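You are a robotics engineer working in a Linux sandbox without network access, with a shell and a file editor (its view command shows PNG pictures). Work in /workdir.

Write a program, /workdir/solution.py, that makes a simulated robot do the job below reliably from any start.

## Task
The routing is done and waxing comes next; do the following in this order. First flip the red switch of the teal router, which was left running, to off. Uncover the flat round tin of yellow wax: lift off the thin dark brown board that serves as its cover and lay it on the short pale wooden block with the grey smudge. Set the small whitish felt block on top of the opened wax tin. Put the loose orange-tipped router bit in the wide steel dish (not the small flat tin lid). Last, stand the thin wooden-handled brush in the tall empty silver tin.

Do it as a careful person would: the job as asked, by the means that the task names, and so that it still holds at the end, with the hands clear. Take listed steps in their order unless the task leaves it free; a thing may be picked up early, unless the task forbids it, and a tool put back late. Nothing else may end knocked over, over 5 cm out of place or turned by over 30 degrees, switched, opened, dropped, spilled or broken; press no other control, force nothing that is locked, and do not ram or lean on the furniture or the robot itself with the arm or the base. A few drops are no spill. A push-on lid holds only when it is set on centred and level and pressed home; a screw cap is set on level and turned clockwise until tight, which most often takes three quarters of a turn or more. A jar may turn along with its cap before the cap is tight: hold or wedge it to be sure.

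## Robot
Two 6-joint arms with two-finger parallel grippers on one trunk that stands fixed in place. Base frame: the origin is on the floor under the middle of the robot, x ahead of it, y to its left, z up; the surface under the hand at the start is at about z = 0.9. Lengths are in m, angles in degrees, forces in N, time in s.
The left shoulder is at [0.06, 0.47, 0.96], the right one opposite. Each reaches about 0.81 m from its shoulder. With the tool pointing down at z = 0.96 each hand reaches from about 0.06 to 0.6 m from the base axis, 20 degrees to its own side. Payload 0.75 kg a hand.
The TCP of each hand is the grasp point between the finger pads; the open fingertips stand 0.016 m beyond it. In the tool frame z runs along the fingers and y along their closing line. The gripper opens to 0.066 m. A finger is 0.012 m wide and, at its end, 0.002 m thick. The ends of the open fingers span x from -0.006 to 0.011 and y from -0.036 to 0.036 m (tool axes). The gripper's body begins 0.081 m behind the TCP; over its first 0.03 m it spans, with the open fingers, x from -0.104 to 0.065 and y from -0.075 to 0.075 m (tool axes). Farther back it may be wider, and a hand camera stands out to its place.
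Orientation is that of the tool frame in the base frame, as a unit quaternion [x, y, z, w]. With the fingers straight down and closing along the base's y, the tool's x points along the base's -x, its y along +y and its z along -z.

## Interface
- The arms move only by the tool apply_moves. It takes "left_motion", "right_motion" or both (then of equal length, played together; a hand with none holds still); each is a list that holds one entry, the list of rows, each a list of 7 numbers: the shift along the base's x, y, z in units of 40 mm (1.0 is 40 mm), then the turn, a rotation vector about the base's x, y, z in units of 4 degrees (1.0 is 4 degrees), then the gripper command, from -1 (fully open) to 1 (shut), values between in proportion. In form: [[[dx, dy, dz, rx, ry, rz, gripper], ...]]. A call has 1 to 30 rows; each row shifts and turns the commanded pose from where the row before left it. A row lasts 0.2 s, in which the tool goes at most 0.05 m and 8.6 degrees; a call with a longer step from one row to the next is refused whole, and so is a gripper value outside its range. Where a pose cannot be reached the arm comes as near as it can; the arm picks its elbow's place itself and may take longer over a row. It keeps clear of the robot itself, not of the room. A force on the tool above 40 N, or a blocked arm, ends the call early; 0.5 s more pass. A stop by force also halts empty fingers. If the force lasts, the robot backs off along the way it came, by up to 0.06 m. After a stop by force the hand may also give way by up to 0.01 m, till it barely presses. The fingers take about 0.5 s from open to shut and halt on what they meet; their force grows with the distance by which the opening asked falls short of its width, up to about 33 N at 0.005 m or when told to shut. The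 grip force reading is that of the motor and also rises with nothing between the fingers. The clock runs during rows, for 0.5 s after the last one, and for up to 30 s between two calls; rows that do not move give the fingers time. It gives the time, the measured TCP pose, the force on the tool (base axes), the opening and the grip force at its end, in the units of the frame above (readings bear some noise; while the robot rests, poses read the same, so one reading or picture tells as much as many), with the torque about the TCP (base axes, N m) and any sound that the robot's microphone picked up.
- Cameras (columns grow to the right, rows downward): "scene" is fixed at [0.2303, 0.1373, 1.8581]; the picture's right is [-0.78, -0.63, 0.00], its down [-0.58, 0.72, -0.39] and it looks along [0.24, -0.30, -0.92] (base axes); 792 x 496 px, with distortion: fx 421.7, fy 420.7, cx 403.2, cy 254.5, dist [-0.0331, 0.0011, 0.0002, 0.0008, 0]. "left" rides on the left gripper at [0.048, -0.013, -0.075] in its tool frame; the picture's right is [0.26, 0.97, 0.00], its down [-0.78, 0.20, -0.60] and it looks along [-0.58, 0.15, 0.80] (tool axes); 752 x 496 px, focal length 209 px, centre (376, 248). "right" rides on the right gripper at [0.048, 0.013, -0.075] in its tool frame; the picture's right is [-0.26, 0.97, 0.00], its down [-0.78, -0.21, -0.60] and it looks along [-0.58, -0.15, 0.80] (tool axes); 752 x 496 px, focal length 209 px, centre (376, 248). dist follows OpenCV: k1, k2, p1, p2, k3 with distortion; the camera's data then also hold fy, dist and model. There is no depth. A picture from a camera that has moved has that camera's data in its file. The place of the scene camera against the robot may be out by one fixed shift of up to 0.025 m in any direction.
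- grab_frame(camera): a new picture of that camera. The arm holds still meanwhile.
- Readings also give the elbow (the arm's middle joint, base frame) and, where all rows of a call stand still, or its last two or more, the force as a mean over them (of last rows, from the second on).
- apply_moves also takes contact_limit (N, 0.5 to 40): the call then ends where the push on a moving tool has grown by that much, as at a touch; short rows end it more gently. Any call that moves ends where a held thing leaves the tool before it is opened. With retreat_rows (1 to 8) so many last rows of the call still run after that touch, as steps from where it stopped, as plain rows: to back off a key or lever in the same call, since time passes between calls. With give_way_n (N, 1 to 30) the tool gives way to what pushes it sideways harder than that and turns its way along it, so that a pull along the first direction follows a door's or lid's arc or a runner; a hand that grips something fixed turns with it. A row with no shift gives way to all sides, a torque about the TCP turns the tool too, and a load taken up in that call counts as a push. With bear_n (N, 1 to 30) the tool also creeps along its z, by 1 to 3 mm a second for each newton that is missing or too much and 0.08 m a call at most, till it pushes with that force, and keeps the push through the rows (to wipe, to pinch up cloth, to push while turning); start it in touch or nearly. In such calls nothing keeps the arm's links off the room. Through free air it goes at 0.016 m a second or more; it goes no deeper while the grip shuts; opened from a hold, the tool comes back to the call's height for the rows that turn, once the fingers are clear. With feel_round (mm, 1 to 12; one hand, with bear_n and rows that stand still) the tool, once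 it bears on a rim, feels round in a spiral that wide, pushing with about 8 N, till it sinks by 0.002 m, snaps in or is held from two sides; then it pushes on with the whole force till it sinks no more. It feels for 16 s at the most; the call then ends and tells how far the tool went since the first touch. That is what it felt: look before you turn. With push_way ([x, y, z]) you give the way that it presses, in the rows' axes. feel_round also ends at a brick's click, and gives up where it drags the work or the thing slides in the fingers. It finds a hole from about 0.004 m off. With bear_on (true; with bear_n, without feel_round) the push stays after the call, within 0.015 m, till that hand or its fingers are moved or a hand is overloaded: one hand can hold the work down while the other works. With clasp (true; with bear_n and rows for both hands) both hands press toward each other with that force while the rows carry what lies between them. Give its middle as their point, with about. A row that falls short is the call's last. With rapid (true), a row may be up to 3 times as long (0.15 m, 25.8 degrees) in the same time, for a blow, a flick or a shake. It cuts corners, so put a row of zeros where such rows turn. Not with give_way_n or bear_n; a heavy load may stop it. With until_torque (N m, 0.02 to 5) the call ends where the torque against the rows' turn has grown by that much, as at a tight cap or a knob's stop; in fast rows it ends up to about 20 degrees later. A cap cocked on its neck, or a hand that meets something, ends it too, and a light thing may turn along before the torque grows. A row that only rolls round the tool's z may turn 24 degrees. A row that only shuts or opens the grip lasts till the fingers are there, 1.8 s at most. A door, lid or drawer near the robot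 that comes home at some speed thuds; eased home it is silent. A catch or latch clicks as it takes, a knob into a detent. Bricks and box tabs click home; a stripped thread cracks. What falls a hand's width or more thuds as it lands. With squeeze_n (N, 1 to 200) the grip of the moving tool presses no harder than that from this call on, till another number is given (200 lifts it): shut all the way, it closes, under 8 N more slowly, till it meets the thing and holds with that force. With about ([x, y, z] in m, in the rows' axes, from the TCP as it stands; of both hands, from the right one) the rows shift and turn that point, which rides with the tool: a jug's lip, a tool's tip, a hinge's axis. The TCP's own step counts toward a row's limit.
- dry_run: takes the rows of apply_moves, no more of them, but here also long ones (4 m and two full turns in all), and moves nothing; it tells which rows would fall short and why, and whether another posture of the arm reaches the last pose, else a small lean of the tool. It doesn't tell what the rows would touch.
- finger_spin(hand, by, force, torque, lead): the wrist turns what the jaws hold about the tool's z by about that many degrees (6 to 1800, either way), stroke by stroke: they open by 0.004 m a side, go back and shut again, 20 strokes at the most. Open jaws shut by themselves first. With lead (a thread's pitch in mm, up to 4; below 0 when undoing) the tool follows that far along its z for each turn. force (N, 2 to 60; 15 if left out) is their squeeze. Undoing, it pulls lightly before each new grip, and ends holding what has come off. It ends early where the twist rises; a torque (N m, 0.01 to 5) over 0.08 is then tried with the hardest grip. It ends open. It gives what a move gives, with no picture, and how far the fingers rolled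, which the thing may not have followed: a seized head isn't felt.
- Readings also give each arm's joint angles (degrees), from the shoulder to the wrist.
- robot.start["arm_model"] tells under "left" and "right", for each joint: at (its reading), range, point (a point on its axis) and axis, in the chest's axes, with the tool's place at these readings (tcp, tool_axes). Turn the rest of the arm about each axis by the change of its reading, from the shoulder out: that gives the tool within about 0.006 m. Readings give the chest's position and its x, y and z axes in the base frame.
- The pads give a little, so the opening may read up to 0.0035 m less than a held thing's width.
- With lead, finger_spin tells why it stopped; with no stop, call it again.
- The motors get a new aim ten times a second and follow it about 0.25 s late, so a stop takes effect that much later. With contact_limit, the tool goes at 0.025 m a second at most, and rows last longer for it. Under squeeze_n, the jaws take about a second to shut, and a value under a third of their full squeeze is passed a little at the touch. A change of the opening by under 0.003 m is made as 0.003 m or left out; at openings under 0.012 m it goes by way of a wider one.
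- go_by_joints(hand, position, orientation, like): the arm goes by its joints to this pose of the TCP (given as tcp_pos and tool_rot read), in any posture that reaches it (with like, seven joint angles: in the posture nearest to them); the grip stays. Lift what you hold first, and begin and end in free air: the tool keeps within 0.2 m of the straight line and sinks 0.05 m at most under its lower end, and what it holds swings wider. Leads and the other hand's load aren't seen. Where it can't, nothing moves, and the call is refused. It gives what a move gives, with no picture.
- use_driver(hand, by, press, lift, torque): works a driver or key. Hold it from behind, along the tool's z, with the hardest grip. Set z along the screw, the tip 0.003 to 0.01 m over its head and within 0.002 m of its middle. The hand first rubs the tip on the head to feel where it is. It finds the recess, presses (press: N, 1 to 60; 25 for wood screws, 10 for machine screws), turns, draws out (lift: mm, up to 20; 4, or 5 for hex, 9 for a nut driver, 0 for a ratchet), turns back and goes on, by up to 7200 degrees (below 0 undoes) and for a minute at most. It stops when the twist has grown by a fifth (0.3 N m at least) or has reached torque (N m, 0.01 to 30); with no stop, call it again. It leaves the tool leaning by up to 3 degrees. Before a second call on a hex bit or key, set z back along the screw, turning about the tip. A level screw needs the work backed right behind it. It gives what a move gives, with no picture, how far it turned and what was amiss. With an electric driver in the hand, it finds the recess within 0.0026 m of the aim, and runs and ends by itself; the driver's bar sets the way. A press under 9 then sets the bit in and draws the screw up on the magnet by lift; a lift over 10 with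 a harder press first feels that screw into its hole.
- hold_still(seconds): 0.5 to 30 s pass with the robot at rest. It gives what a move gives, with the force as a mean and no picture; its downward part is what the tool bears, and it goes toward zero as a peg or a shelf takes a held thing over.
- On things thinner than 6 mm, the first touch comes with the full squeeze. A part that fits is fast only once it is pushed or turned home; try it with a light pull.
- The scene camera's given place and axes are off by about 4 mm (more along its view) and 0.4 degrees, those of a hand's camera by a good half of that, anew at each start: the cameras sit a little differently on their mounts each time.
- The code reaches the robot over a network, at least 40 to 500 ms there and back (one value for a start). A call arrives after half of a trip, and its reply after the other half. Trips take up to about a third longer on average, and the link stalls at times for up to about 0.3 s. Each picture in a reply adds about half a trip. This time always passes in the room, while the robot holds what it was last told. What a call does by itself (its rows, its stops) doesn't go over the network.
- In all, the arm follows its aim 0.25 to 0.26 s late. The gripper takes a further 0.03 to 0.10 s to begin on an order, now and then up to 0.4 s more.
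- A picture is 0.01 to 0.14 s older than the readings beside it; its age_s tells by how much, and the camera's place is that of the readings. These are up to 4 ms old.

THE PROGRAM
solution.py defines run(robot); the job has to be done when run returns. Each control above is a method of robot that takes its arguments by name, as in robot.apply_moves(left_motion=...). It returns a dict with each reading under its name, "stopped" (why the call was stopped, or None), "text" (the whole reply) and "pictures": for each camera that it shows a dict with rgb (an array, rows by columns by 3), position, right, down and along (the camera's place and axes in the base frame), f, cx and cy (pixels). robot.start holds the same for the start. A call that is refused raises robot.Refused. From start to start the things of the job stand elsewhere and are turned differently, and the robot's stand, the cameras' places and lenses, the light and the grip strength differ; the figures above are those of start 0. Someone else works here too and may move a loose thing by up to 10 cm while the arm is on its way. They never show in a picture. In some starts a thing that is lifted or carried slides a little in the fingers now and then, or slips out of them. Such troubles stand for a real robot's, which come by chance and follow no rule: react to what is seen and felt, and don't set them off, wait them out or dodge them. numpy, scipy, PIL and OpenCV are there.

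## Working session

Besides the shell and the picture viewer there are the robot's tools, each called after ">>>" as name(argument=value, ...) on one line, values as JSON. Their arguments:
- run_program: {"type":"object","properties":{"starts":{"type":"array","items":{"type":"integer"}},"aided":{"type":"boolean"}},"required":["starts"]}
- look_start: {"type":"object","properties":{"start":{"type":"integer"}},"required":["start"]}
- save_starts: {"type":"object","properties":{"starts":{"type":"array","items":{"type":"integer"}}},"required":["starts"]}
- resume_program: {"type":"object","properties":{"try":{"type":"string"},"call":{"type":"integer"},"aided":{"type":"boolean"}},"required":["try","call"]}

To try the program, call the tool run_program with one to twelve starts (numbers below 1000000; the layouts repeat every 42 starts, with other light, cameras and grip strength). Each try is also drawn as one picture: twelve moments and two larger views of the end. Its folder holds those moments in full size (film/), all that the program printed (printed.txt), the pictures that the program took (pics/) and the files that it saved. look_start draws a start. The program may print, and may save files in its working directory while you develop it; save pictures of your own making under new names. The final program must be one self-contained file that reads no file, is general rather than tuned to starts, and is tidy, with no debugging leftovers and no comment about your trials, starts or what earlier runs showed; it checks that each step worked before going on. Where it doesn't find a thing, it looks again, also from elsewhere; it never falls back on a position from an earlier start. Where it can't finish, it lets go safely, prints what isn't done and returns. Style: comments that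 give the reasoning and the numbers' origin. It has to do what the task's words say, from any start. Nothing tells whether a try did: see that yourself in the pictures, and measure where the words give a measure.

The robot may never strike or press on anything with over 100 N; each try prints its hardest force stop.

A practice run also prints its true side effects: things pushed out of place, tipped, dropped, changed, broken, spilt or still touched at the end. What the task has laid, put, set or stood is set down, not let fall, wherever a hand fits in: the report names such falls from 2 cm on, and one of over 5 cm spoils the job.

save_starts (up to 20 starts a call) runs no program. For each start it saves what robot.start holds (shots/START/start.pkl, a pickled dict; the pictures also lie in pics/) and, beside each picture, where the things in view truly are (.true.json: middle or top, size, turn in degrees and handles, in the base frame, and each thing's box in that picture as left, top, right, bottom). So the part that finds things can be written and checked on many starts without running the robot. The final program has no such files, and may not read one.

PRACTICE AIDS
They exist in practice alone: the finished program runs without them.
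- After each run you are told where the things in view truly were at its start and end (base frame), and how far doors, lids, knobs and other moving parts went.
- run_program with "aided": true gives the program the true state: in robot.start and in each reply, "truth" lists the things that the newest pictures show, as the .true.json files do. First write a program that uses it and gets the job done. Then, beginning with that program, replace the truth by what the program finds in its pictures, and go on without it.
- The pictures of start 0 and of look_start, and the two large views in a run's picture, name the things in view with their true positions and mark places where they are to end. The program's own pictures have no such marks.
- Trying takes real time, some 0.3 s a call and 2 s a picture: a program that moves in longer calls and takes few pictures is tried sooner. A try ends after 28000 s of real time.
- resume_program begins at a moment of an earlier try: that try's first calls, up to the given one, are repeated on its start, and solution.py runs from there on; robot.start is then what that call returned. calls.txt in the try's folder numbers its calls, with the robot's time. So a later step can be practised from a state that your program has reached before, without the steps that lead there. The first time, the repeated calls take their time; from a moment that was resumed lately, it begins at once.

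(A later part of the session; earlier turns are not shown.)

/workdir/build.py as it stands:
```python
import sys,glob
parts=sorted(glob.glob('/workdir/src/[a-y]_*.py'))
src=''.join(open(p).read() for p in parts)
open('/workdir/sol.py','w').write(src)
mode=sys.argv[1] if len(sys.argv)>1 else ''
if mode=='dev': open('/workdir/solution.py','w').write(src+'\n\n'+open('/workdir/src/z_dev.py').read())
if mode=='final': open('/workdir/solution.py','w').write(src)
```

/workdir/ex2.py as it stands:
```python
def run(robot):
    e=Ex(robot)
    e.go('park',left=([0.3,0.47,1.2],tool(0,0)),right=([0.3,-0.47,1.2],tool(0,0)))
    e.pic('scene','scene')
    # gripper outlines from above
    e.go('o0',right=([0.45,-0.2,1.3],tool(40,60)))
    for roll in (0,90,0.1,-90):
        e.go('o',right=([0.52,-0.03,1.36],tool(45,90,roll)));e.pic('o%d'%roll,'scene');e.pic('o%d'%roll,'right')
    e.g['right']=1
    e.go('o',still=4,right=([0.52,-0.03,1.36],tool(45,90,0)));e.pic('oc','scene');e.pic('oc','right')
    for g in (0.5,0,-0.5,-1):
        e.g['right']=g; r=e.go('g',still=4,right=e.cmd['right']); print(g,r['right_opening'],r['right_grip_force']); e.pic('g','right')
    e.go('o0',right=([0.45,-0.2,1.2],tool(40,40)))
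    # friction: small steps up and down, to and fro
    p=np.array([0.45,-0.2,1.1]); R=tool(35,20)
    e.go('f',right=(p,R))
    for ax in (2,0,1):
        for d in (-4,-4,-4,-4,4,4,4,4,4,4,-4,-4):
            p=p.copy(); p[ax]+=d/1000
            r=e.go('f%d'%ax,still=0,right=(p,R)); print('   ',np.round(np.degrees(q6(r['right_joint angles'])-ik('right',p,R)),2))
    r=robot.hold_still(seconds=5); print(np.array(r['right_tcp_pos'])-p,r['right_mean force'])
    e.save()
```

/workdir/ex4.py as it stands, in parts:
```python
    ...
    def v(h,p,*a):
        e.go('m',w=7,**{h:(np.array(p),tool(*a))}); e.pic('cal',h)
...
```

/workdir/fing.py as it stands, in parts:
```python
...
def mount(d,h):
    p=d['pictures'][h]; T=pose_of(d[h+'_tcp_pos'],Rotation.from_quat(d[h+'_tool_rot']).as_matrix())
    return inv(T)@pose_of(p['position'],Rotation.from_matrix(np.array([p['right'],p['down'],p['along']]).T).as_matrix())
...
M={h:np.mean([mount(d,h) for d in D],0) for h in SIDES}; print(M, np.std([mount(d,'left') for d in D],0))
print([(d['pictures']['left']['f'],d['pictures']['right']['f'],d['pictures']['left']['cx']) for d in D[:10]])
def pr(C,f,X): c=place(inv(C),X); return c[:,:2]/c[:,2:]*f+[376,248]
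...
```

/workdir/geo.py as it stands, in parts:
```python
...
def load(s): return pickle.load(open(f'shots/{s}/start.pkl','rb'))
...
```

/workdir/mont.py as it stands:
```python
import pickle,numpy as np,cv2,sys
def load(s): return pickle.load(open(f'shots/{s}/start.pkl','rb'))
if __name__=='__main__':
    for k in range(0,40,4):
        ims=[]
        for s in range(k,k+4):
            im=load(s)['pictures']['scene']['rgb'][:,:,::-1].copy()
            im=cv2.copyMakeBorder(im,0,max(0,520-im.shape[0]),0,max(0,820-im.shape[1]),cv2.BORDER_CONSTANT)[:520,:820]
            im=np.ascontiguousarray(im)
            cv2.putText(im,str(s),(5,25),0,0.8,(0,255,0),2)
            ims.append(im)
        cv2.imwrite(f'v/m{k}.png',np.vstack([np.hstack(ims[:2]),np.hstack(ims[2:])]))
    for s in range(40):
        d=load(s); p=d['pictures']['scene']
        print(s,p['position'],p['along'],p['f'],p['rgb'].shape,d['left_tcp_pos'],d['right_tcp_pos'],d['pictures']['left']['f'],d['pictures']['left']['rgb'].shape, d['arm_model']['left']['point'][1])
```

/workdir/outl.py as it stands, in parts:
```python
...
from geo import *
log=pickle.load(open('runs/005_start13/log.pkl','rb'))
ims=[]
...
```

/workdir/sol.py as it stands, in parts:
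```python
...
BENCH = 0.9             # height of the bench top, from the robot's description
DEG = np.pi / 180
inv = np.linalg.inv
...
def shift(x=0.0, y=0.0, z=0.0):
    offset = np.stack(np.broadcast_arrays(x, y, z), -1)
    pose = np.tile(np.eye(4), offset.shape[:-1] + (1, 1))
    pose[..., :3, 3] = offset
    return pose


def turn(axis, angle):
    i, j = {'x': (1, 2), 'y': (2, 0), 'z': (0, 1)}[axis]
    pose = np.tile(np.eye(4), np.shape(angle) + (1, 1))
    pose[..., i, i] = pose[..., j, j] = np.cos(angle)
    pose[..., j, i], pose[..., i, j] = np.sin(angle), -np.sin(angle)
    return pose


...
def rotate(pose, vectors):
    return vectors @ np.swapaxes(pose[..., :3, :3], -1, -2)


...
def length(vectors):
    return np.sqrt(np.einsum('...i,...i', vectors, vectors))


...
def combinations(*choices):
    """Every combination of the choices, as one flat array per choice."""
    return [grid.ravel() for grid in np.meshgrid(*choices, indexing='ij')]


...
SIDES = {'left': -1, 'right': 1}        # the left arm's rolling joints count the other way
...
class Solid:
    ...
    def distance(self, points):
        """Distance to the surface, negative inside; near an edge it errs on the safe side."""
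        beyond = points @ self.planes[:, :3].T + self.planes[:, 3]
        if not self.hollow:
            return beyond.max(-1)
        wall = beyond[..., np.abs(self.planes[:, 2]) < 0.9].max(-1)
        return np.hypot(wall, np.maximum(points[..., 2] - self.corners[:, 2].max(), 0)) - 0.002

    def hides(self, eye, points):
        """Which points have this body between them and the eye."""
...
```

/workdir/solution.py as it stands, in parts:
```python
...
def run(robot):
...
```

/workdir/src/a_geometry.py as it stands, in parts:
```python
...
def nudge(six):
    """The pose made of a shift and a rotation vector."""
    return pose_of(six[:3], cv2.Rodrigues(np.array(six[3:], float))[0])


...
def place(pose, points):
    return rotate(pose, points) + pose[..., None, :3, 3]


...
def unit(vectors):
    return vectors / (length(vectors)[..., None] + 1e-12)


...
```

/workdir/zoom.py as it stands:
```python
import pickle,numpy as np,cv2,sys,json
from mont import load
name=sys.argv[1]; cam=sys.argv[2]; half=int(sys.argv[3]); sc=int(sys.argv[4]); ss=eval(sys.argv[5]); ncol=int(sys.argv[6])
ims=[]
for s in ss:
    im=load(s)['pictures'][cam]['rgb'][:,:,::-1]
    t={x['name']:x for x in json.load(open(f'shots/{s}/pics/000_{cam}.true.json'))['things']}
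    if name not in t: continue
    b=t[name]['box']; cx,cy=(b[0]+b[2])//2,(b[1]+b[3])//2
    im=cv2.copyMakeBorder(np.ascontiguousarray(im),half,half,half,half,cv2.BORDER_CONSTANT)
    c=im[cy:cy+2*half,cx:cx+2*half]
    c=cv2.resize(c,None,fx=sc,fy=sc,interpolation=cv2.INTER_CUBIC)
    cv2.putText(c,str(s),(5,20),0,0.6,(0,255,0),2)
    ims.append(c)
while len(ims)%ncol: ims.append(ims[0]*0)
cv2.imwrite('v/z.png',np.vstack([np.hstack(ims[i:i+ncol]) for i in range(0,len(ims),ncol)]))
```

View /workdir/v/g.png

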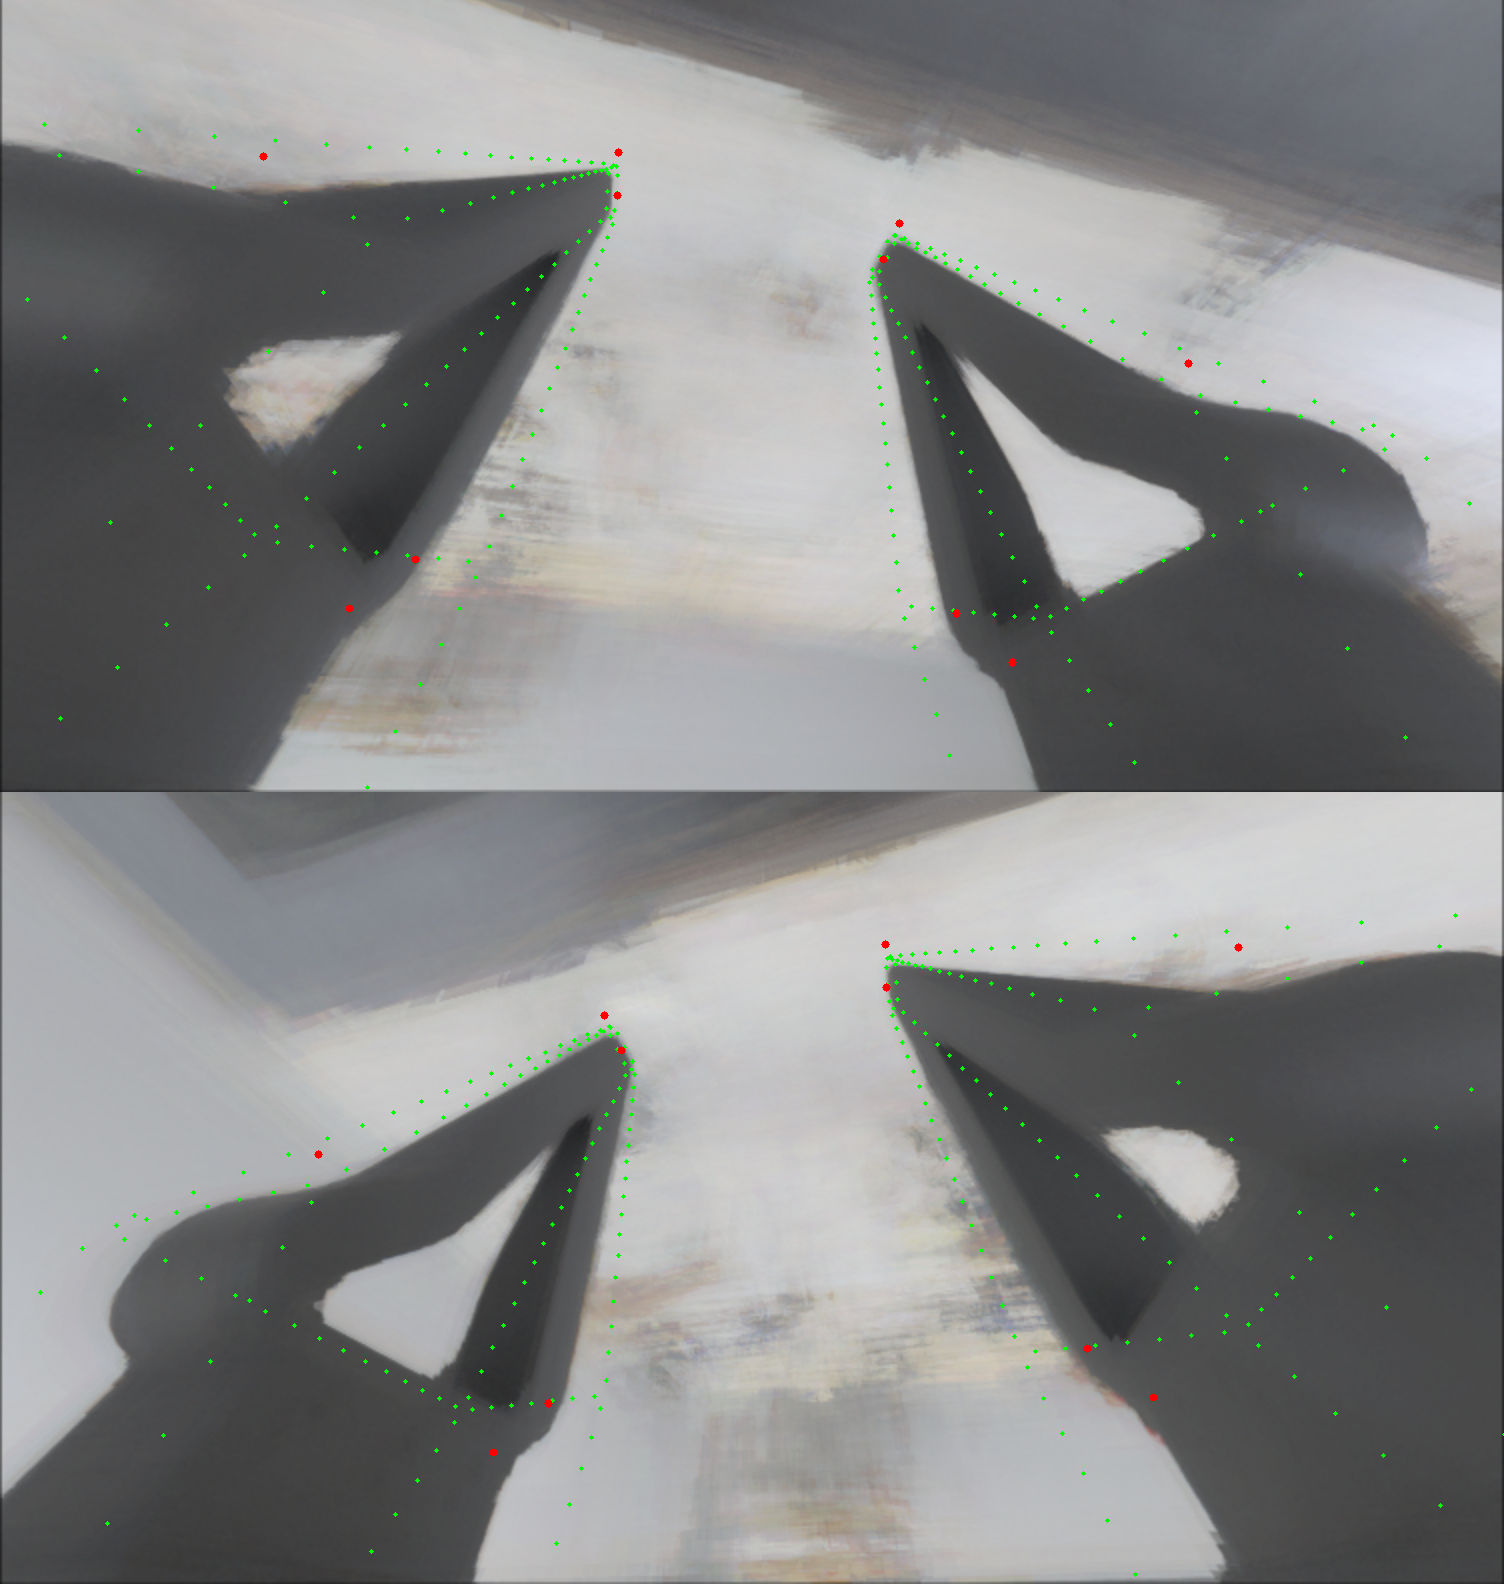

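```bash
cd /workdir; cat > fing2.py <<'E'
exec(open('fing.py').read().split('print([(d')[0])
f=209.4
def pr(C,X): c=place(inv(C),X); return c[:,:2]/c[:,2:]*f+[376,248]
for h in M: M[h][:3,:3]=Rotation.from_matrix(M[h][:3,:3]).as_matrix()
pics=[(h,d['pictures'][h]['rgb'],d[h+'_opening'],(s,h)) for s,d in enumerate(D) for h in SIDES]
for tag,r,c in pickle.load(open('runs/005_start13/log.pkl','rb')):
    if 'left_opening' in r: last=r
    if tag=='g' and r.get('pictures'):
        h,p=list(r['pictures'].items())[0]; pics.append((h,p['rgb'],last[h+'_opening'],(99,h))); print(h,last[h+'_opening'])
keys=sorted(set(p[3] for p in pics)); K={k:np.zeros(6) for k in keys}
P=np.array([[.019,.02,-.034],[.0085,.001,.015],[-.002,0,.014],[-.022,.007,-.05]]); P0=P.copy()
TS=[np.linspace(.03,.93,12),np.linspace(.25,.7,3),np.linspace(.07,.97,12)]
def samples(P,o):
    X=np.vstack([P[i]+np.outer(t,P[i+1]-P[i]) for i,t in enumerate(TS)]); T=np.vstack([np.tile(P[i+1]-P[i],(len(t),1)) for i,t in enumerate(TS)])
    return np.vstack([(X+[0,o/2,0])*[1,s,1] for s in(-1,1)]),np.vstack([T*[1,s,1] for s in(-1,1)])
G=[np.log(cv2.GaussianBlur(p[1].astype(np.float32).mean(2),(0,0),.7)+40) for p in pics]
def measure(i,w):
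    h,_,o,k=pics[i]; C=M[h]@nudge(K[k]); X,T=samples(P,o); uv=pr(C,X); d=unit(pr(C,X+T*1e-3)-uv); n=np.c_[-d[:,1],d[:,0]]*np.repeat([1,-1],len(X)//2)[:,None]
    s=np.arange(-w,w+.1,.25); q=(uv[:,None]+n[:,None]*s[:,None]-.5).astype(np.float32); g=np.exp(cv2.remap(G[i],q[...,0],q[...,1],cv2.INTER_CUBIC))-40
    g=-(g[:,8:]-g[:,:-8]); s=s[4:-4]; j=g.argmax(1); return n,(uv*n).sum(1)+s[j],g.max(1)>20
for it,w in enumerate([40,20,10,5,4,4,4,4]):
    ms=[measure(i,w) for i in range(len(pics))]
    def r1(i,v,P): n,m,ok=ms[i]; h,_,o,k=pics[i]; return (((pr(M[h]@nudge(v),samples(P,o)[0])*n).sum(1)-m)*ok)
    if it<3:
        for k in keys:
            I=[i for i,p in enumerate(pics) if p[3]==k]; K[k]=least_squares(lambda v:np.r_[np.concatenate([r1(i,v,P) for i in I]),v[:3]/.003*3,v[3:]/.005*3],K[k],loss='soft_l1',x_scale=1e-3).x
    else:
        from scipy.sparse import lil_matrix
        def res(x):
            Pn=x[:12].reshape(4,3); V=x[12:].reshape(-1,6)
            return np.r_[np.concatenate([r1(i,V[keys.index(p[3])],Pn) for i,p in enumerate(pics)]),(V/([.003]*3+[.005]*3)).ravel()*1.5,(Pn-P0).ravel()/.002]
        x=np.r_[P.ravel(),np.concatenate([K[k] for k in keys])]; S=lil_matrix((len(res(x)),len(x))); S[:,:12]=1
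        for i,p in enumerate(pics): j=12+6*keys.index(p[3]); S[54*i:54*i+54,j:j+6]=1
        for j in range(6*len(keys)): S[54*len(pics)+j,12+j]=1
        o=least_squares(res,x,jac_sparsity=S,loss='soft_l1',x_scale=1e-3,max_nfev=12); P=o.x[:12].reshape(4,3); K=dict(zip(keys,o.x[12:].reshape(-1,6)))
        R=o.fun[:54*len(pics)].reshape(-1,54); print(it,np.mean([m[2].mean() for m in ms]),np.median(np.abs(R[R!=0])),P.ravel())
V=np.array([K[k] for k in keys]); print('mean',V.mean(0),'sd',V.std(0)); print(K[2,'right'],K[13,'right'],K[99,'right']); print(np.round(R.mean(0),1)); print(np.round(np.abs(R[80:]).mean(1),2))
E
time python3 fing2.py
```

```text
{'left': array([[ 0.2559, -0.7755, -0.5772,  0.0477],
       [ 0.9667,  0.2051,  0.1529, -0.0126],
       [-0.0002, -0.5971,  0.8022, -0.0754],
       [ 0.    ,  0.    ,  0.    ,  1.    ]]), 'right': array([[-0.2561, -0.7754, -0.5772,  0.0478],
       [ 0.9666, -0.2055, -0.1529,  0.0125],
       [-0.    , -0.5971,  0.8022, -0.0756],
       [ 0.    ,  0.    ,  0.    ,  1.    ]])} [[0.0012 0.0008 0.0011 0.0003]
 [0.0003 0.0012 0.001  0.0003]
 [0.001  0.0011 0.0009 0.0002]
 [0.     0.     0.     0.    ]]
right 0.0161
right 0.033
right 0.0489
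right 0.066
3 0.9303350970017634 0.13804846255342795 [ 0.0183  0.023  -0.0341  0.0079  0.0006  0.0172 -0.0018  0.      0.0155 -0.0246  0.0064 -0.0492]
4 0.9287918871252203 0.135256122899591 [ 0.0182  0.0229 -0.0337  0.008   0.0005  0.017  -0.0018  0.0001  0.0156 -0.0246  0.0062 -0.0496]
5 0.9303350970017635 0.13549689440839074 [ 0.0181  0.0229 -0.0336  0.008   0.0005  0.0169 -0.0017  0.      0.0155 -0.0245  0.0061 -0.0495]
6 0.9323192239858906 0.1657344931999205 [ 0.0182  0.0227 -0.0336  0.0081  0.0004  0.0167 -0.0016 -0.0001  0.0153 -0.0243  0.0061 -0.0495]
7 0.9338624338624338 0.1534837877831876 [ 0.0182  0.0224 -0.0334  0.0083  0.0003  0.0164 -0.0014 -0.0002  0.015  -0.0241  0.0059 -0.0497]
mean [ 0.0001  0.     -0.0001  0.0001 -0.0003 -0.0003] sd [0.0012 0.0013 0.0028 0.0009 0.0012 0.0028]
[-0.0007  0.0015 -0.007  -0.0003 -0.0003 -0.0015] [ 0.0017  0.003   0.0016 -0.0006 -0.0004 -0.0008] [ 0.0007  0.0013  0.008  -0.0004 -0.0064 -0.0105]
[-0.   0.   0.   0.1 -0.   0.   0.   0.   0.   0.   0.   0.   0.   0.   0.1  0.1 -0.   0.   0.1  0.   0.   0.1  0.1  0.  -0.   0.  -0.   0.1  0.1  0.  -0.  -0.  -0.1 -0.   0.1  0.   0.  -0.   0.
  0.1  0.  -0.  -0.1 -0.  -0.1  0.1  0.1  0.1  0.1  0.1  0.1  0.   0.   0.1]
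[1.23 0.58 0.64 0.78]
real	0m11.384s
user	0m11.133s
sys	0m0.299s
```

```bash
cd /workdir; sed -i "s/(99,h)/(13,h)/; s/,K\[99,'right'\]//; s/\[40,20,10,5,4,4,4,4\]/[30,15,8,6,6,6,5,5,4,4,4]/; s/max_nfev=12/max_nfev=40,tr_options={'atol':1e-10,'btol':1e-10}/" fing2.py; cat >> fing2.py <<'E'
print(np.round(R[80:],1))
ims=[]
for i in range(80,84):
    h,rgb,op,k=pics[i]; im=cv2.resize((255*(rgb/255)**.6).astype(np.uint8)[:,:,::-1],None,fx=2,fy=2)
    for q in pr(M[h]@nudge(K[k]),samples(P,op)[0]): cv2.circle(im,tuple((q*2).astype(int).tolist()),2,(0,255,0),-1)
    ims.append(im[300:900,300:1300])
cv2.imwrite('v/g.png',np.vstack([np.hstack(ims[:2]),np.hstack(ims[2:])]))
E
time python3 fing2.py | tail -22
```

```text
right 0.066
3 0.9329805996472661 0.1386346497718023 [ 0.0178  0.0237 -0.0335  0.0074  0.001   0.0184 -0.0024  0.0005  0.0167 -0.0258  0.0069 -0.0501]
4 0.9369488536155202 0.14410229571134892 [ 0.0177  0.0243 -0.0335  0.0073  0.0011  0.0187 -0.0026  0.0006  0.0172 -0.026   0.0069 -0.0498]
5 0.9369488536155202 0.16239903837859515 [ 0.0176  0.0244 -0.0335  0.0073  0.0011  0.0185 -0.0026  0.0006  0.0171 -0.0258  0.0068 -0.0494]
6 0.9340828924162256 0.157768841698271 [ 0.0177  0.0242 -0.0334  0.0075  0.001   0.0182 -0.0024  0.0005  0.0169 -0.0258  0.0068 -0.0495]
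7 0.9336419753086419 0.17616226249703004 [ 0.0177  0.0241 -0.0334  0.0075  0.001   0.0183 -0.0024  0.0005  0.0168 -0.0257  0.0067 -0.0494]
8 0.9303350970017638 0.13943724742583186 [ 0.0178  0.0238 -0.0334  0.0075  0.001   0.0181 -0.0024  0.0004  0.0167 -0.0254  0.0066 -0.0494]
9 0.9290123456790125 0.12334839646540274 [ 0.0178  0.0238 -0.0335  0.0075  0.0009  0.018  -0.0023  0.0004  0.0166 -0.0254  0.0066 -0.0494]
10 0.9290123456790124 0.0819147278895116 [ 0.0178  0.0237 -0.0334  0.0075  0.001   0.0181 -0.0024  0.0004  0.0167 -0.0254  0.0066 -0.0495]
mean [ 0.0001 -0.     -0.0003  0.0001 -0.0002 -0.0002] sd [0.0012 0.0013 0.0027 0.0009 0.0009 0.0026]
[-0.0005  0.0016 -0.0072  0.0002 -0.0002 -0.0014] [ 0.0018  0.0031  0.0015 -0.0006 -0.0006 -0.0017]
[-0.1  0.1  0.1 -0.   0.   0.  -0.   0.  -0.  -0.  -0.  -0.   0.1  0.1  0.1  0.  -0.   0.   0.1  0.   0.   0.1  0.  -0.  -0.  -0.  -0.  -0.   0.1  0.1 -0.   0.  -0.  -0.   0.   0.1  0.   0.   0.
  0.   0.  -0.  -0.  -0.1 -0.1  0.   0.1  0.1  0.1  0.1  0.1  0.1  0.1  0.1]
[0.34 0.39 0.14 0.14]
[[-0.3 -0.  -0.  -0.  -0.  -0.3 -0.3 -0.  -0.  -0.  -0.3 -0.3  0.   1.   0.2  0.8  0.  -0.  -0.  -0.  -0.  -0.  -0.   0.   0.3  0.   0.   0.2 -0.3 -0.3 -0.3 -0.  -0.3 -0.  -0.3 -0.  -0.  -0.   0.2
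   1.8 -0.7 -1.9  0.   0.6  0.1 -0.4 -0.5 -0.7 -0.7 -0.7 -1.  -1.  -1.2 -1.2]
 [-0.5 -0.  -0.  -0.  -0.  -0.  -0.3 -0.  -0.3 -0.3 -0.  -0.3  0.5  0.   0.7 -0.3  0.  -0.  -0.  -0.   0.  -0.   0.  -0.  -0.  -0.  -0.3 -0.3 -0.3 -0.  -0.3 -0.  -0.  -0.  -0.   0.2 -0.   0.2  0.2
  -2.5 -0.  -0.   0.  -3.  -3.  -3.  -3.   0.   0.   0.8  0.5  0.5  0.  -0. ]
 [-0.3 -0.   0.2 -0.  -0.  -0.  -0.  -0.  -0.  -0.  -0.  -0.3 -0.  -0.1  0.   0.2 -0.  -0.   0.   0.  -0.  -0.  -0.  -0.3 -0.5 -0.5 -0.3  0.2 -0.   0.2  0.2 -0.  -0.   0.2  0.2  0.2  0.2  0.5  0.2
   0.  -0.  -0.   0.   0.   0.   0.5  0.5  0.5  0.5  0.2  0.   0.2  0.  -0. ]
 [-0.  -0.   0.2 -0.  -0.  -0.  -0.  -0.  -0.3 -0.  -0.3  0.  -0.3 -0.3 -0.1 -0.  -0.  -0.  -0.   0.2 -0.  -0.3 -0.3 -0.  -0.3 -0.3 -0.3 -0.   0.   0.   0.   0.   0.   0.2  0.5  0.2  0.2  0.2  0.2
   0.   0.  -0.   0.   0.3  0.2  0.2  0.5 -0.   0.2  0.   0.2  0.5 -0.  -0. ]]
real	0m11.417s
user	0m11.196s
sys	0m0.344s
```

View /workdir/v/g.png

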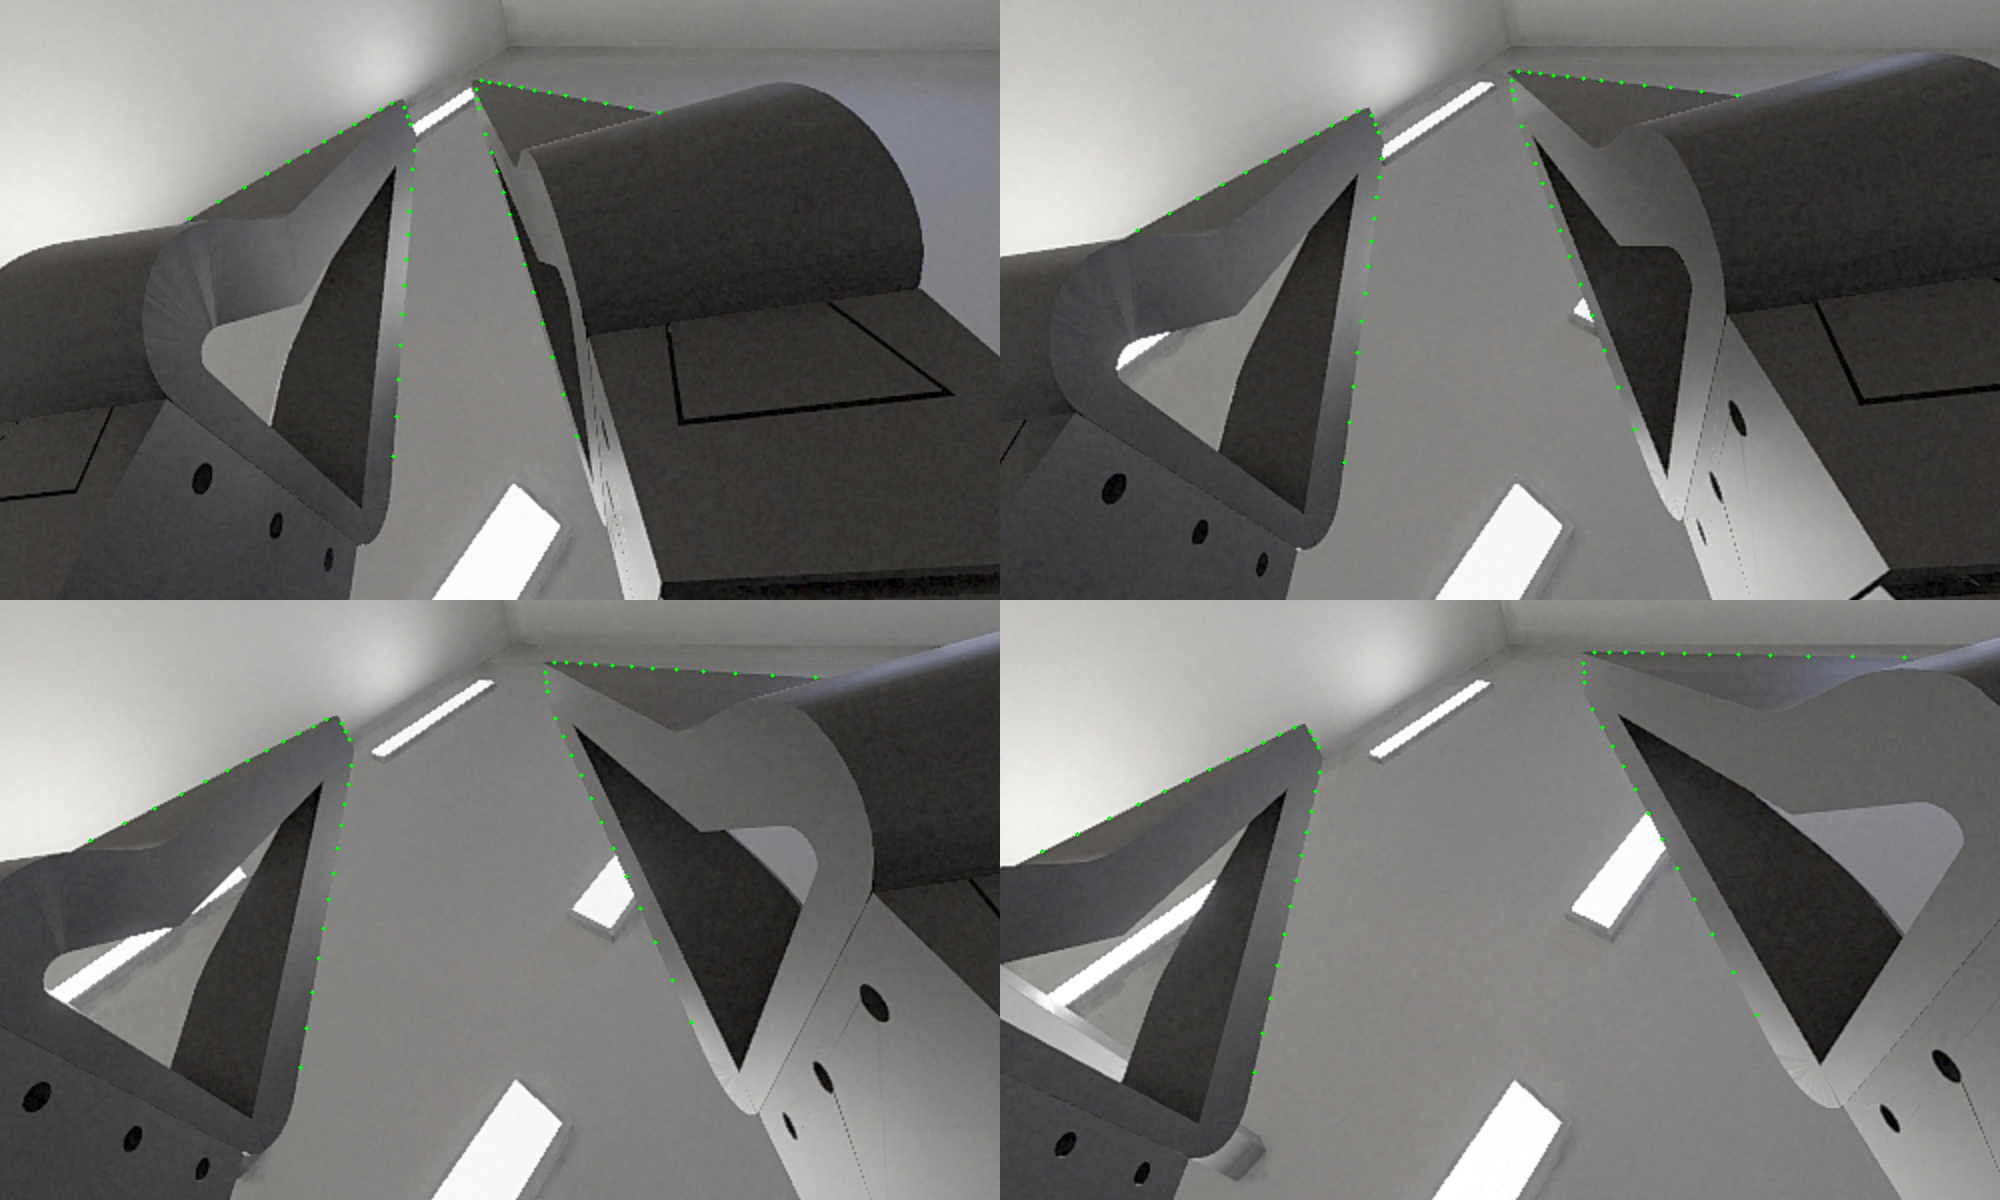

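```bash
cd /workdir
cat > src/c_seeing.py <<'E'
# ---------------------------------------------------------------- pictures

# Colours against the bench as (log brightness, log red/green, log green/blue), with their spreads:
# measured on the things under many lights. Dividing by the bench removes exposure and colour cast.
COLOURS = {
    'walnut': ((-0.6, 0.19, 0.12), (0.3, 0.07, 0.07)),
    'maple': ((0.0, 0.03, 0.04), (0.22, 0.04, 0.045)),
    'felt': ((-0.1, 0.0, 0.035), (0.28, 0.035, 0.045)),
    'beech': ((-0.18, 0.14, 0.27), (0.28, 0.06, 0.11)),
    'bristle': ((-0.5, 0.09, 0.21), (0.35, 0.07, 0.12)),
    'orange': ((-0.45, 0.33, 0.36), (0.45, 0.15, 0.19)),
    'wax': ((-0.35, 0.13, 0.38), (0.35, 0.07, 0.16)),
    'steel': ((0.0, -0.02, -0.01), (0.9, 0.045, 0.045)),
    'tin': ((-0.8, -0.03, -0.02), (0.55, 0.06, 0.06)),
    'black': ((-1.3, -0.04, -0.04), (0.5, 0.1, 0.1)),
    'red': ((-0.9, 0.75, 0.1), (0.7, 0.3, 0.2)),
}
WORK_AREA = np.array([[0.2, -0.52], [0.84, 0.54]])      # x, y: the bench as far as a hand reaches


def sample(image, pixels):
    """The image at (column, row) places given as a 2-D array of them; pixel centres lie at halves."""
    return cv2.remap(image, (pixels - 0.5).astype(np.float32), None, cv2.INTER_LINEAR,
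                     borderMode=cv2.BORDER_REPLICATE)


def edge_field(tones, blur, faint):
    """Edge strength (0 to 1, half at the slope 'faint') as a vector at twice the edge's angle.

    Doubling the angle makes light-to-dark and dark-to-light count alike, and lets an edge that runs
    across the expected one count against it.
    """
    smooth = cv2.GaussianBlur(tones, (0, 0), blur)
    dx, dy = (cv2.Sobel(smooth, -1, *order, scale=1 / 8) for order in ((1, 0), (0, 1)))
    xx, yy, xy = (np.einsum('ijk,ijk->ij', a, b) for a, b in ((dx, dx), (dy, dy), (dx, dy)))
    return np.dstack([xx - yy, 2 * xy]) / (xx + yy + np.float32(faint) ** 2)[..., None]


def doubled(normals):
    x, y = normals[..., 0], normals[..., 1]
    return np.stack([x * x - y * y, 2 * x * y], -1)


def likeness(colours, name):
    mean, spread = np.float32(COLOURS[name])
    return np.exp(-0.5 * length((colours - mean) / spread) ** 2)


def in_work_area(points):
    return ((points[..., :2] > WORK_AREA[0]) & (points[..., :2] < WORK_AREA[1])).all(-1)


class View:
    """One picture. blockers, (owner, solid, pose) of all that may hide things, is set by the Belief."""

    def __init__(self, picture, pose, blockers):
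        self.pose, self.blockers = pose, blockers
        self.focal = np.array([picture['f'], picture.get('fy', picture['f'])])
        self.centre = np.array([picture['cx'], picture['cy']])
        self.lens = picture.get('dist', [0.0] * 5)
        rgb = cv2.GaussianBlur(np.asarray(picture['rgb'], np.float32), (0, 0), 0.7)
        self.size = np.array(rgb.shape[1::-1])
        columns, rows = combinations(np.arange(4, self.size[0], 10), np.arange(4, self.size[1], 10))
        rays = rotate(pose, np.c_[(np.c_[columns, rows] - self.centre) / self.focal, np.ones(len(rows))])
        spots = pose[:3, 3] + rays * ((BENCH - pose[2, 3]) / np.minimum(rays[:, 2], -1e-6))[:, None]
        bare = in_work_area(spots) & self.shows(spots)
        bench = rgb[rows, columns][bare if bare.sum() > 30 else slice(None)]
        # The bench is the commonest light colour; the darker samples are floor, shadow and things.
        bench = np.median(bench[bench.sum(1) >= 0.7 * np.percentile(bench.sum(1), 85)], 0)
        opponent = np.float32([[1 / 3, 1 / 3, 1 / 3], [1, -1, 0], [0, 1, -1]])
        self.colours = cv2.transform(np.log((rgb + 6) / (bench + 6)), opponent)
        # For edges the dark end is flattened, where there is only grain, and hue counts double.
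        self.tones = cv2.transform(np.log(rgb / (bench + 1) + 0.3), opponent * np.float32([[1], [2], [2]]))
        self.edges = edge_field(self.tones, 0.6, 0.014)

    def pixels(self, points):
        seen = place(inv(self.pose), points)
        x, y = np.moveaxis(np.clip(seen[..., :2] / np.maximum(seen[..., 2:], 1e-3), -2.5, 2.5), -1, 0)
        k1, k2, p1, p2, k3 = self.lens
        r2 = x * x + y * y
        radial = 1 + r2 * (k1 + r2 * (k2 + r2 * k3))
        return np.stack([x * radial + 2 * p1 * x * y + p2 * (r2 + 2 * x * x),
                         y * radial + 2 * p2 * x * y + p1 * (r2 + 2 * y * y)], -1) * self.focal + self.centre

    def shows(self, points, without=None):
        """Which points are inside the picture and not hidden."""
        pixels, eye = self.pixels(points), self.pose[:3, 3]
        shown = ((pixels > 3) & (pixels < self.size - 3)).all(1) & ((points - eye) @ self.pose[:3, 2] > 0.02)
        for owner, solid, pose in self.blockers:
            if owner != without and shown.any():
                back = inv(pose)
                shown[shown] = ~solid.hides(place(back, eye[None])[0], place(back, points[shown]))
        return shown

    def outline(self, name, solids, pose):
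        """Points and tangents, in the thing's axes, of its edges that show here, and their share of all."""
        eye = place(inv(pose), self.pose[None, :3, 3])[0]
        found = []
        for solid in solids:
            facing = np.einsum('ik,ijk->ij', eye - solid.edges[:, 0], solid.edges[:, 2:]) > 0
            sharp = np.einsum('ik,ik->i', solid.edges[:, 2], solid.edges[:, 3]) < 0.7
            if solid.outline:
                found.append(solid.edges[(facing.sum(1) == 1) | (facing.all(1) & sharp & (solid.outline == 'all'))])
        points, tangents = np.vstack(found)[:, 0], np.vstack(found)[:, 1]
        shown = self.shows(place(pose, points), without=name)
        for solid in solids:
            shown &= ~solid.hides(eye, points)
        return points[shown], tangents[shown], shown.mean()

    def trace(self, pose, points, tangents):
        """Where edge points lie in the picture, and the unit normals of their edges there."""
        pixels = self.pixels(place(pose, points))
        along = unit(self.pixels(place(pose, points + 1e-4 * tangents)) - pixels)
        return pixels, np.c_[-along[:, 1], along[:, 0]]

    def nearest_edges(self, pixels, normals, reach):
        """How far along each normal the best edge within reach lies, and how distinct it is."""
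        steps = np.arange(-reach - 1.5, reach + 1.6, 0.5)
        line = pixels[:, None] + normals[:, None] * steps[:, None]
        along = np.c_[normals[:, 1], -normals[:, 0]][:, None]
        profile = sum(sample(self.tones, line + k * along) for k in (-1.5, 0, 1.5)) / 3
        slope, steps = length(profile[:, 4:] - profile[:, :-4]) / 2, steps[2:-2]
        before, peak, after = slope[:, :-2], slope[:, 1:-1], slope[:, 2:]
        distinct = peak ** 2 / (peak ** 2 + 0.014 ** 2) * ((peak >= before) & (peak > after))
        best = np.argmax(distinct * peak ** 0.25 * np.exp(-0.5 * (steps[1:-1] / reach) ** 2), 1)
        before, peak, after, distinct = (a[np.arange(len(best)), best] for a in (before, peak, after, distinct))
        vertex = np.clip((before - after) / (before - 2 * peak + after - 1e-9), -1, 1) / 4
        return steps[1:-1][best] + vertex, distinct

    def match(self, name, solids, pose):
        """How well a thing at this pose explains the picture (0 to 1), and what share of it shows."""
        points, tangents, share = self.outline(name, solids, pose)
        if len(points) < 8:
            return 0.0, 0.0
        pixels, normals = self.trace(pose, points, tangents)
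        across = sample(self.edges, pixels[:, None] + normals[:, None] * np.array([[-0.6], [0], [0.6]]))
        edges = np.maximum(np.einsum('ijk,ik->ij', across, doubled(normals)).max(1), 0).mean()
        fits = []
        for solid in solids:
            if solid.colour:
                faces = solid.faces[::len(solid.faces) // 300 + 1]
                points, normals = place(pose, faces[:, :3] * 0.8 + solid.centre * 0.2), rotate(pose, faces[:, 3:])
                points += normals * solid.distance(faces[:, :3] * 0.8 + solid.centre * 0.2)[:, None] * -1 * (not solid.hollow)
                lit = np.einsum('ik,ik->i', unit(self.pose[:3, 3] - points), normals) > 0.25
                lit &= (normals[:, 2] > 0.6) | (solid.outline != 'all')
                points = points[lit][self.shows(points[lit], without=name)]
                if len(points):
                    fits.append(likeness(sample(self.colours, self.pixels(points)[None])[0], solid.colour))
        colour = np.concatenate(fits).mean() if fits else 0.5
        self.detail = edges, colour
        return edges * np.sqrt(colour), share

    def plan_view(self, height, corner, shape, cell, without):
        """The picture redrawn on a level grid: its points, where they are in the picture, and which show."""
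        x, y = np.meshgrid(corner[0] + cell * np.arange(shape[0]), corner[1] + cell * np.arange(shape[1]))
        points = np.dstack([x, y, np.full_like(x, height)])
        coarse = points[::3, ::3]
        shown = self.shows(coarse.reshape(-1, 3), without).reshape(coarse.shape[:2])
        shown = cv2.erode(shown.astype(np.float32), np.ones((2, 2))).repeat(3, 0).repeat(3, 1)
        return points, self.pixels(points), shown[:x.shape[0], :x.shape[1]]

    def candidates(self, name, solids, rest, around, count=4):
        """The likeliest poses of a thing that lies as in rest, turned and shifted anywhere in an area.

        At the height of its top the picture, redrawn as a plan, shows that face undistorted, so its
        colour and rim can be found by correlation.
        """
        cell, halo = 0.002, 4
        solids = [solid for solid in solids if solid.colour][:1 if name == 'router' else None]
        corners = [place(rest, solid.corners) for solid in solids]
        height = corners[0][:, 2].mean() if name == 'bit' else corners[0][:, 2].max()
        if self.pose[2, 3] < height + 0.03:
            return []
        if solids[0].hollow:
            corners = [c[c[:, 2] > height - 0.001] for c in corners]
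        half = int(max(length(c[:, :2]).max() for c in corners) / cell) + halo + 2
        low, high = around[0] - half * cell, around[1] + half * cell
        points, pixels, shown = self.plan_view(height, low, np.ceil((high - low) / cell).astype(int), cell, name)
        if shown.sum() < 20:
            return []
        field = edge_field(sample(self.tones, pixels), 0.9, 0.01) * shown[..., None]
        colours = sample(self.colours, pixels)
        # What is hidden counts as half a match, so that a thing that partly shows can still win.
        tints = [(likeness(colours, solid.colour) - 0.4) * shown for solid in solids]
        best, best_yaw = np.full(shown.shape, -9.0), np.zeros(shown.shape)
        yaws = np.arange(0, TURNS[name], 360 / max(24, 2 * half)) if TURNS[name] and not (
            name == 'bit' and rest[2, 2] > 0.9) else [0]
        for yaw in np.array(yaws) * DEG:
            masks = [np.zeros((2 * half + 1,) * 2, np.uint8) for _ in solids]
            for mask, c in zip(masks, corners):
                rim = cv2.convexHull(np.int32(np.round((place(turn('z', yaw), c)[:, :2] / cell + half) * 64)))
                cv2.fillConvexPoly(mask, rim, 255, cv2.LINE_AA, 6)
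            masks = [mask.astype(np.float32) / 255 for mask in masks]
            whole = np.minimum(sum(masks), 1)
            rim = edge_field(whole[..., None], 0.7, 0.15)
            rim /= length(rim).sum()
            ring = cv2.dilate(whole, np.ones((2 * halo + 1,) * 2)) - cv2.dilate(whole, np.ones((3, 3)))
            score = sum(cv2.filter2D(field[..., k], -1, rim[..., k]) for k in (0, 1))
            for solid, tint, mask in zip(solids, tints, masks):
                stands_out = likeness(np.zeros(3), solid.colour) < 0.05
                kernel = mask / whole.sum() - (0.5 * stands_out * mask.sum() / whole.sum()) * ring / ring.sum()
                score += cv2.filter2D(tint, -1, kernel) * (1.0 if stands_out else 0.5)
            best_yaw[score > best] = yaw
            best = np.maximum(best, score)
        best[((points[..., :2] < around[0]) | (points[..., :2] > around[1])).any(-1)] = -9
        peaks = np.argwhere((best == cv2.dilate(best, np.ones((11, 11)))) & (best > 0.15))
        peaks = sorted(map(tuple, peaks), key=lambda at: -best[at])[:count]
        return [shift(*points[at][:2]) @ turn('z', best_yaw[at]) @ rest for at in peaks]


E
python3 - <<'E'
import cv2,numpy as np
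import subprocess
subprocess.run('python3 zoom.py "maple offcut" scene 50 3 "range(0,24)" 6',shell=True,cwd='/workdir')
E
cp v/z.png v/z1.png; python3 zoom.py "hard felt block" scene 37 3 "range(0,40)" 8
```

```text
(no output)
```

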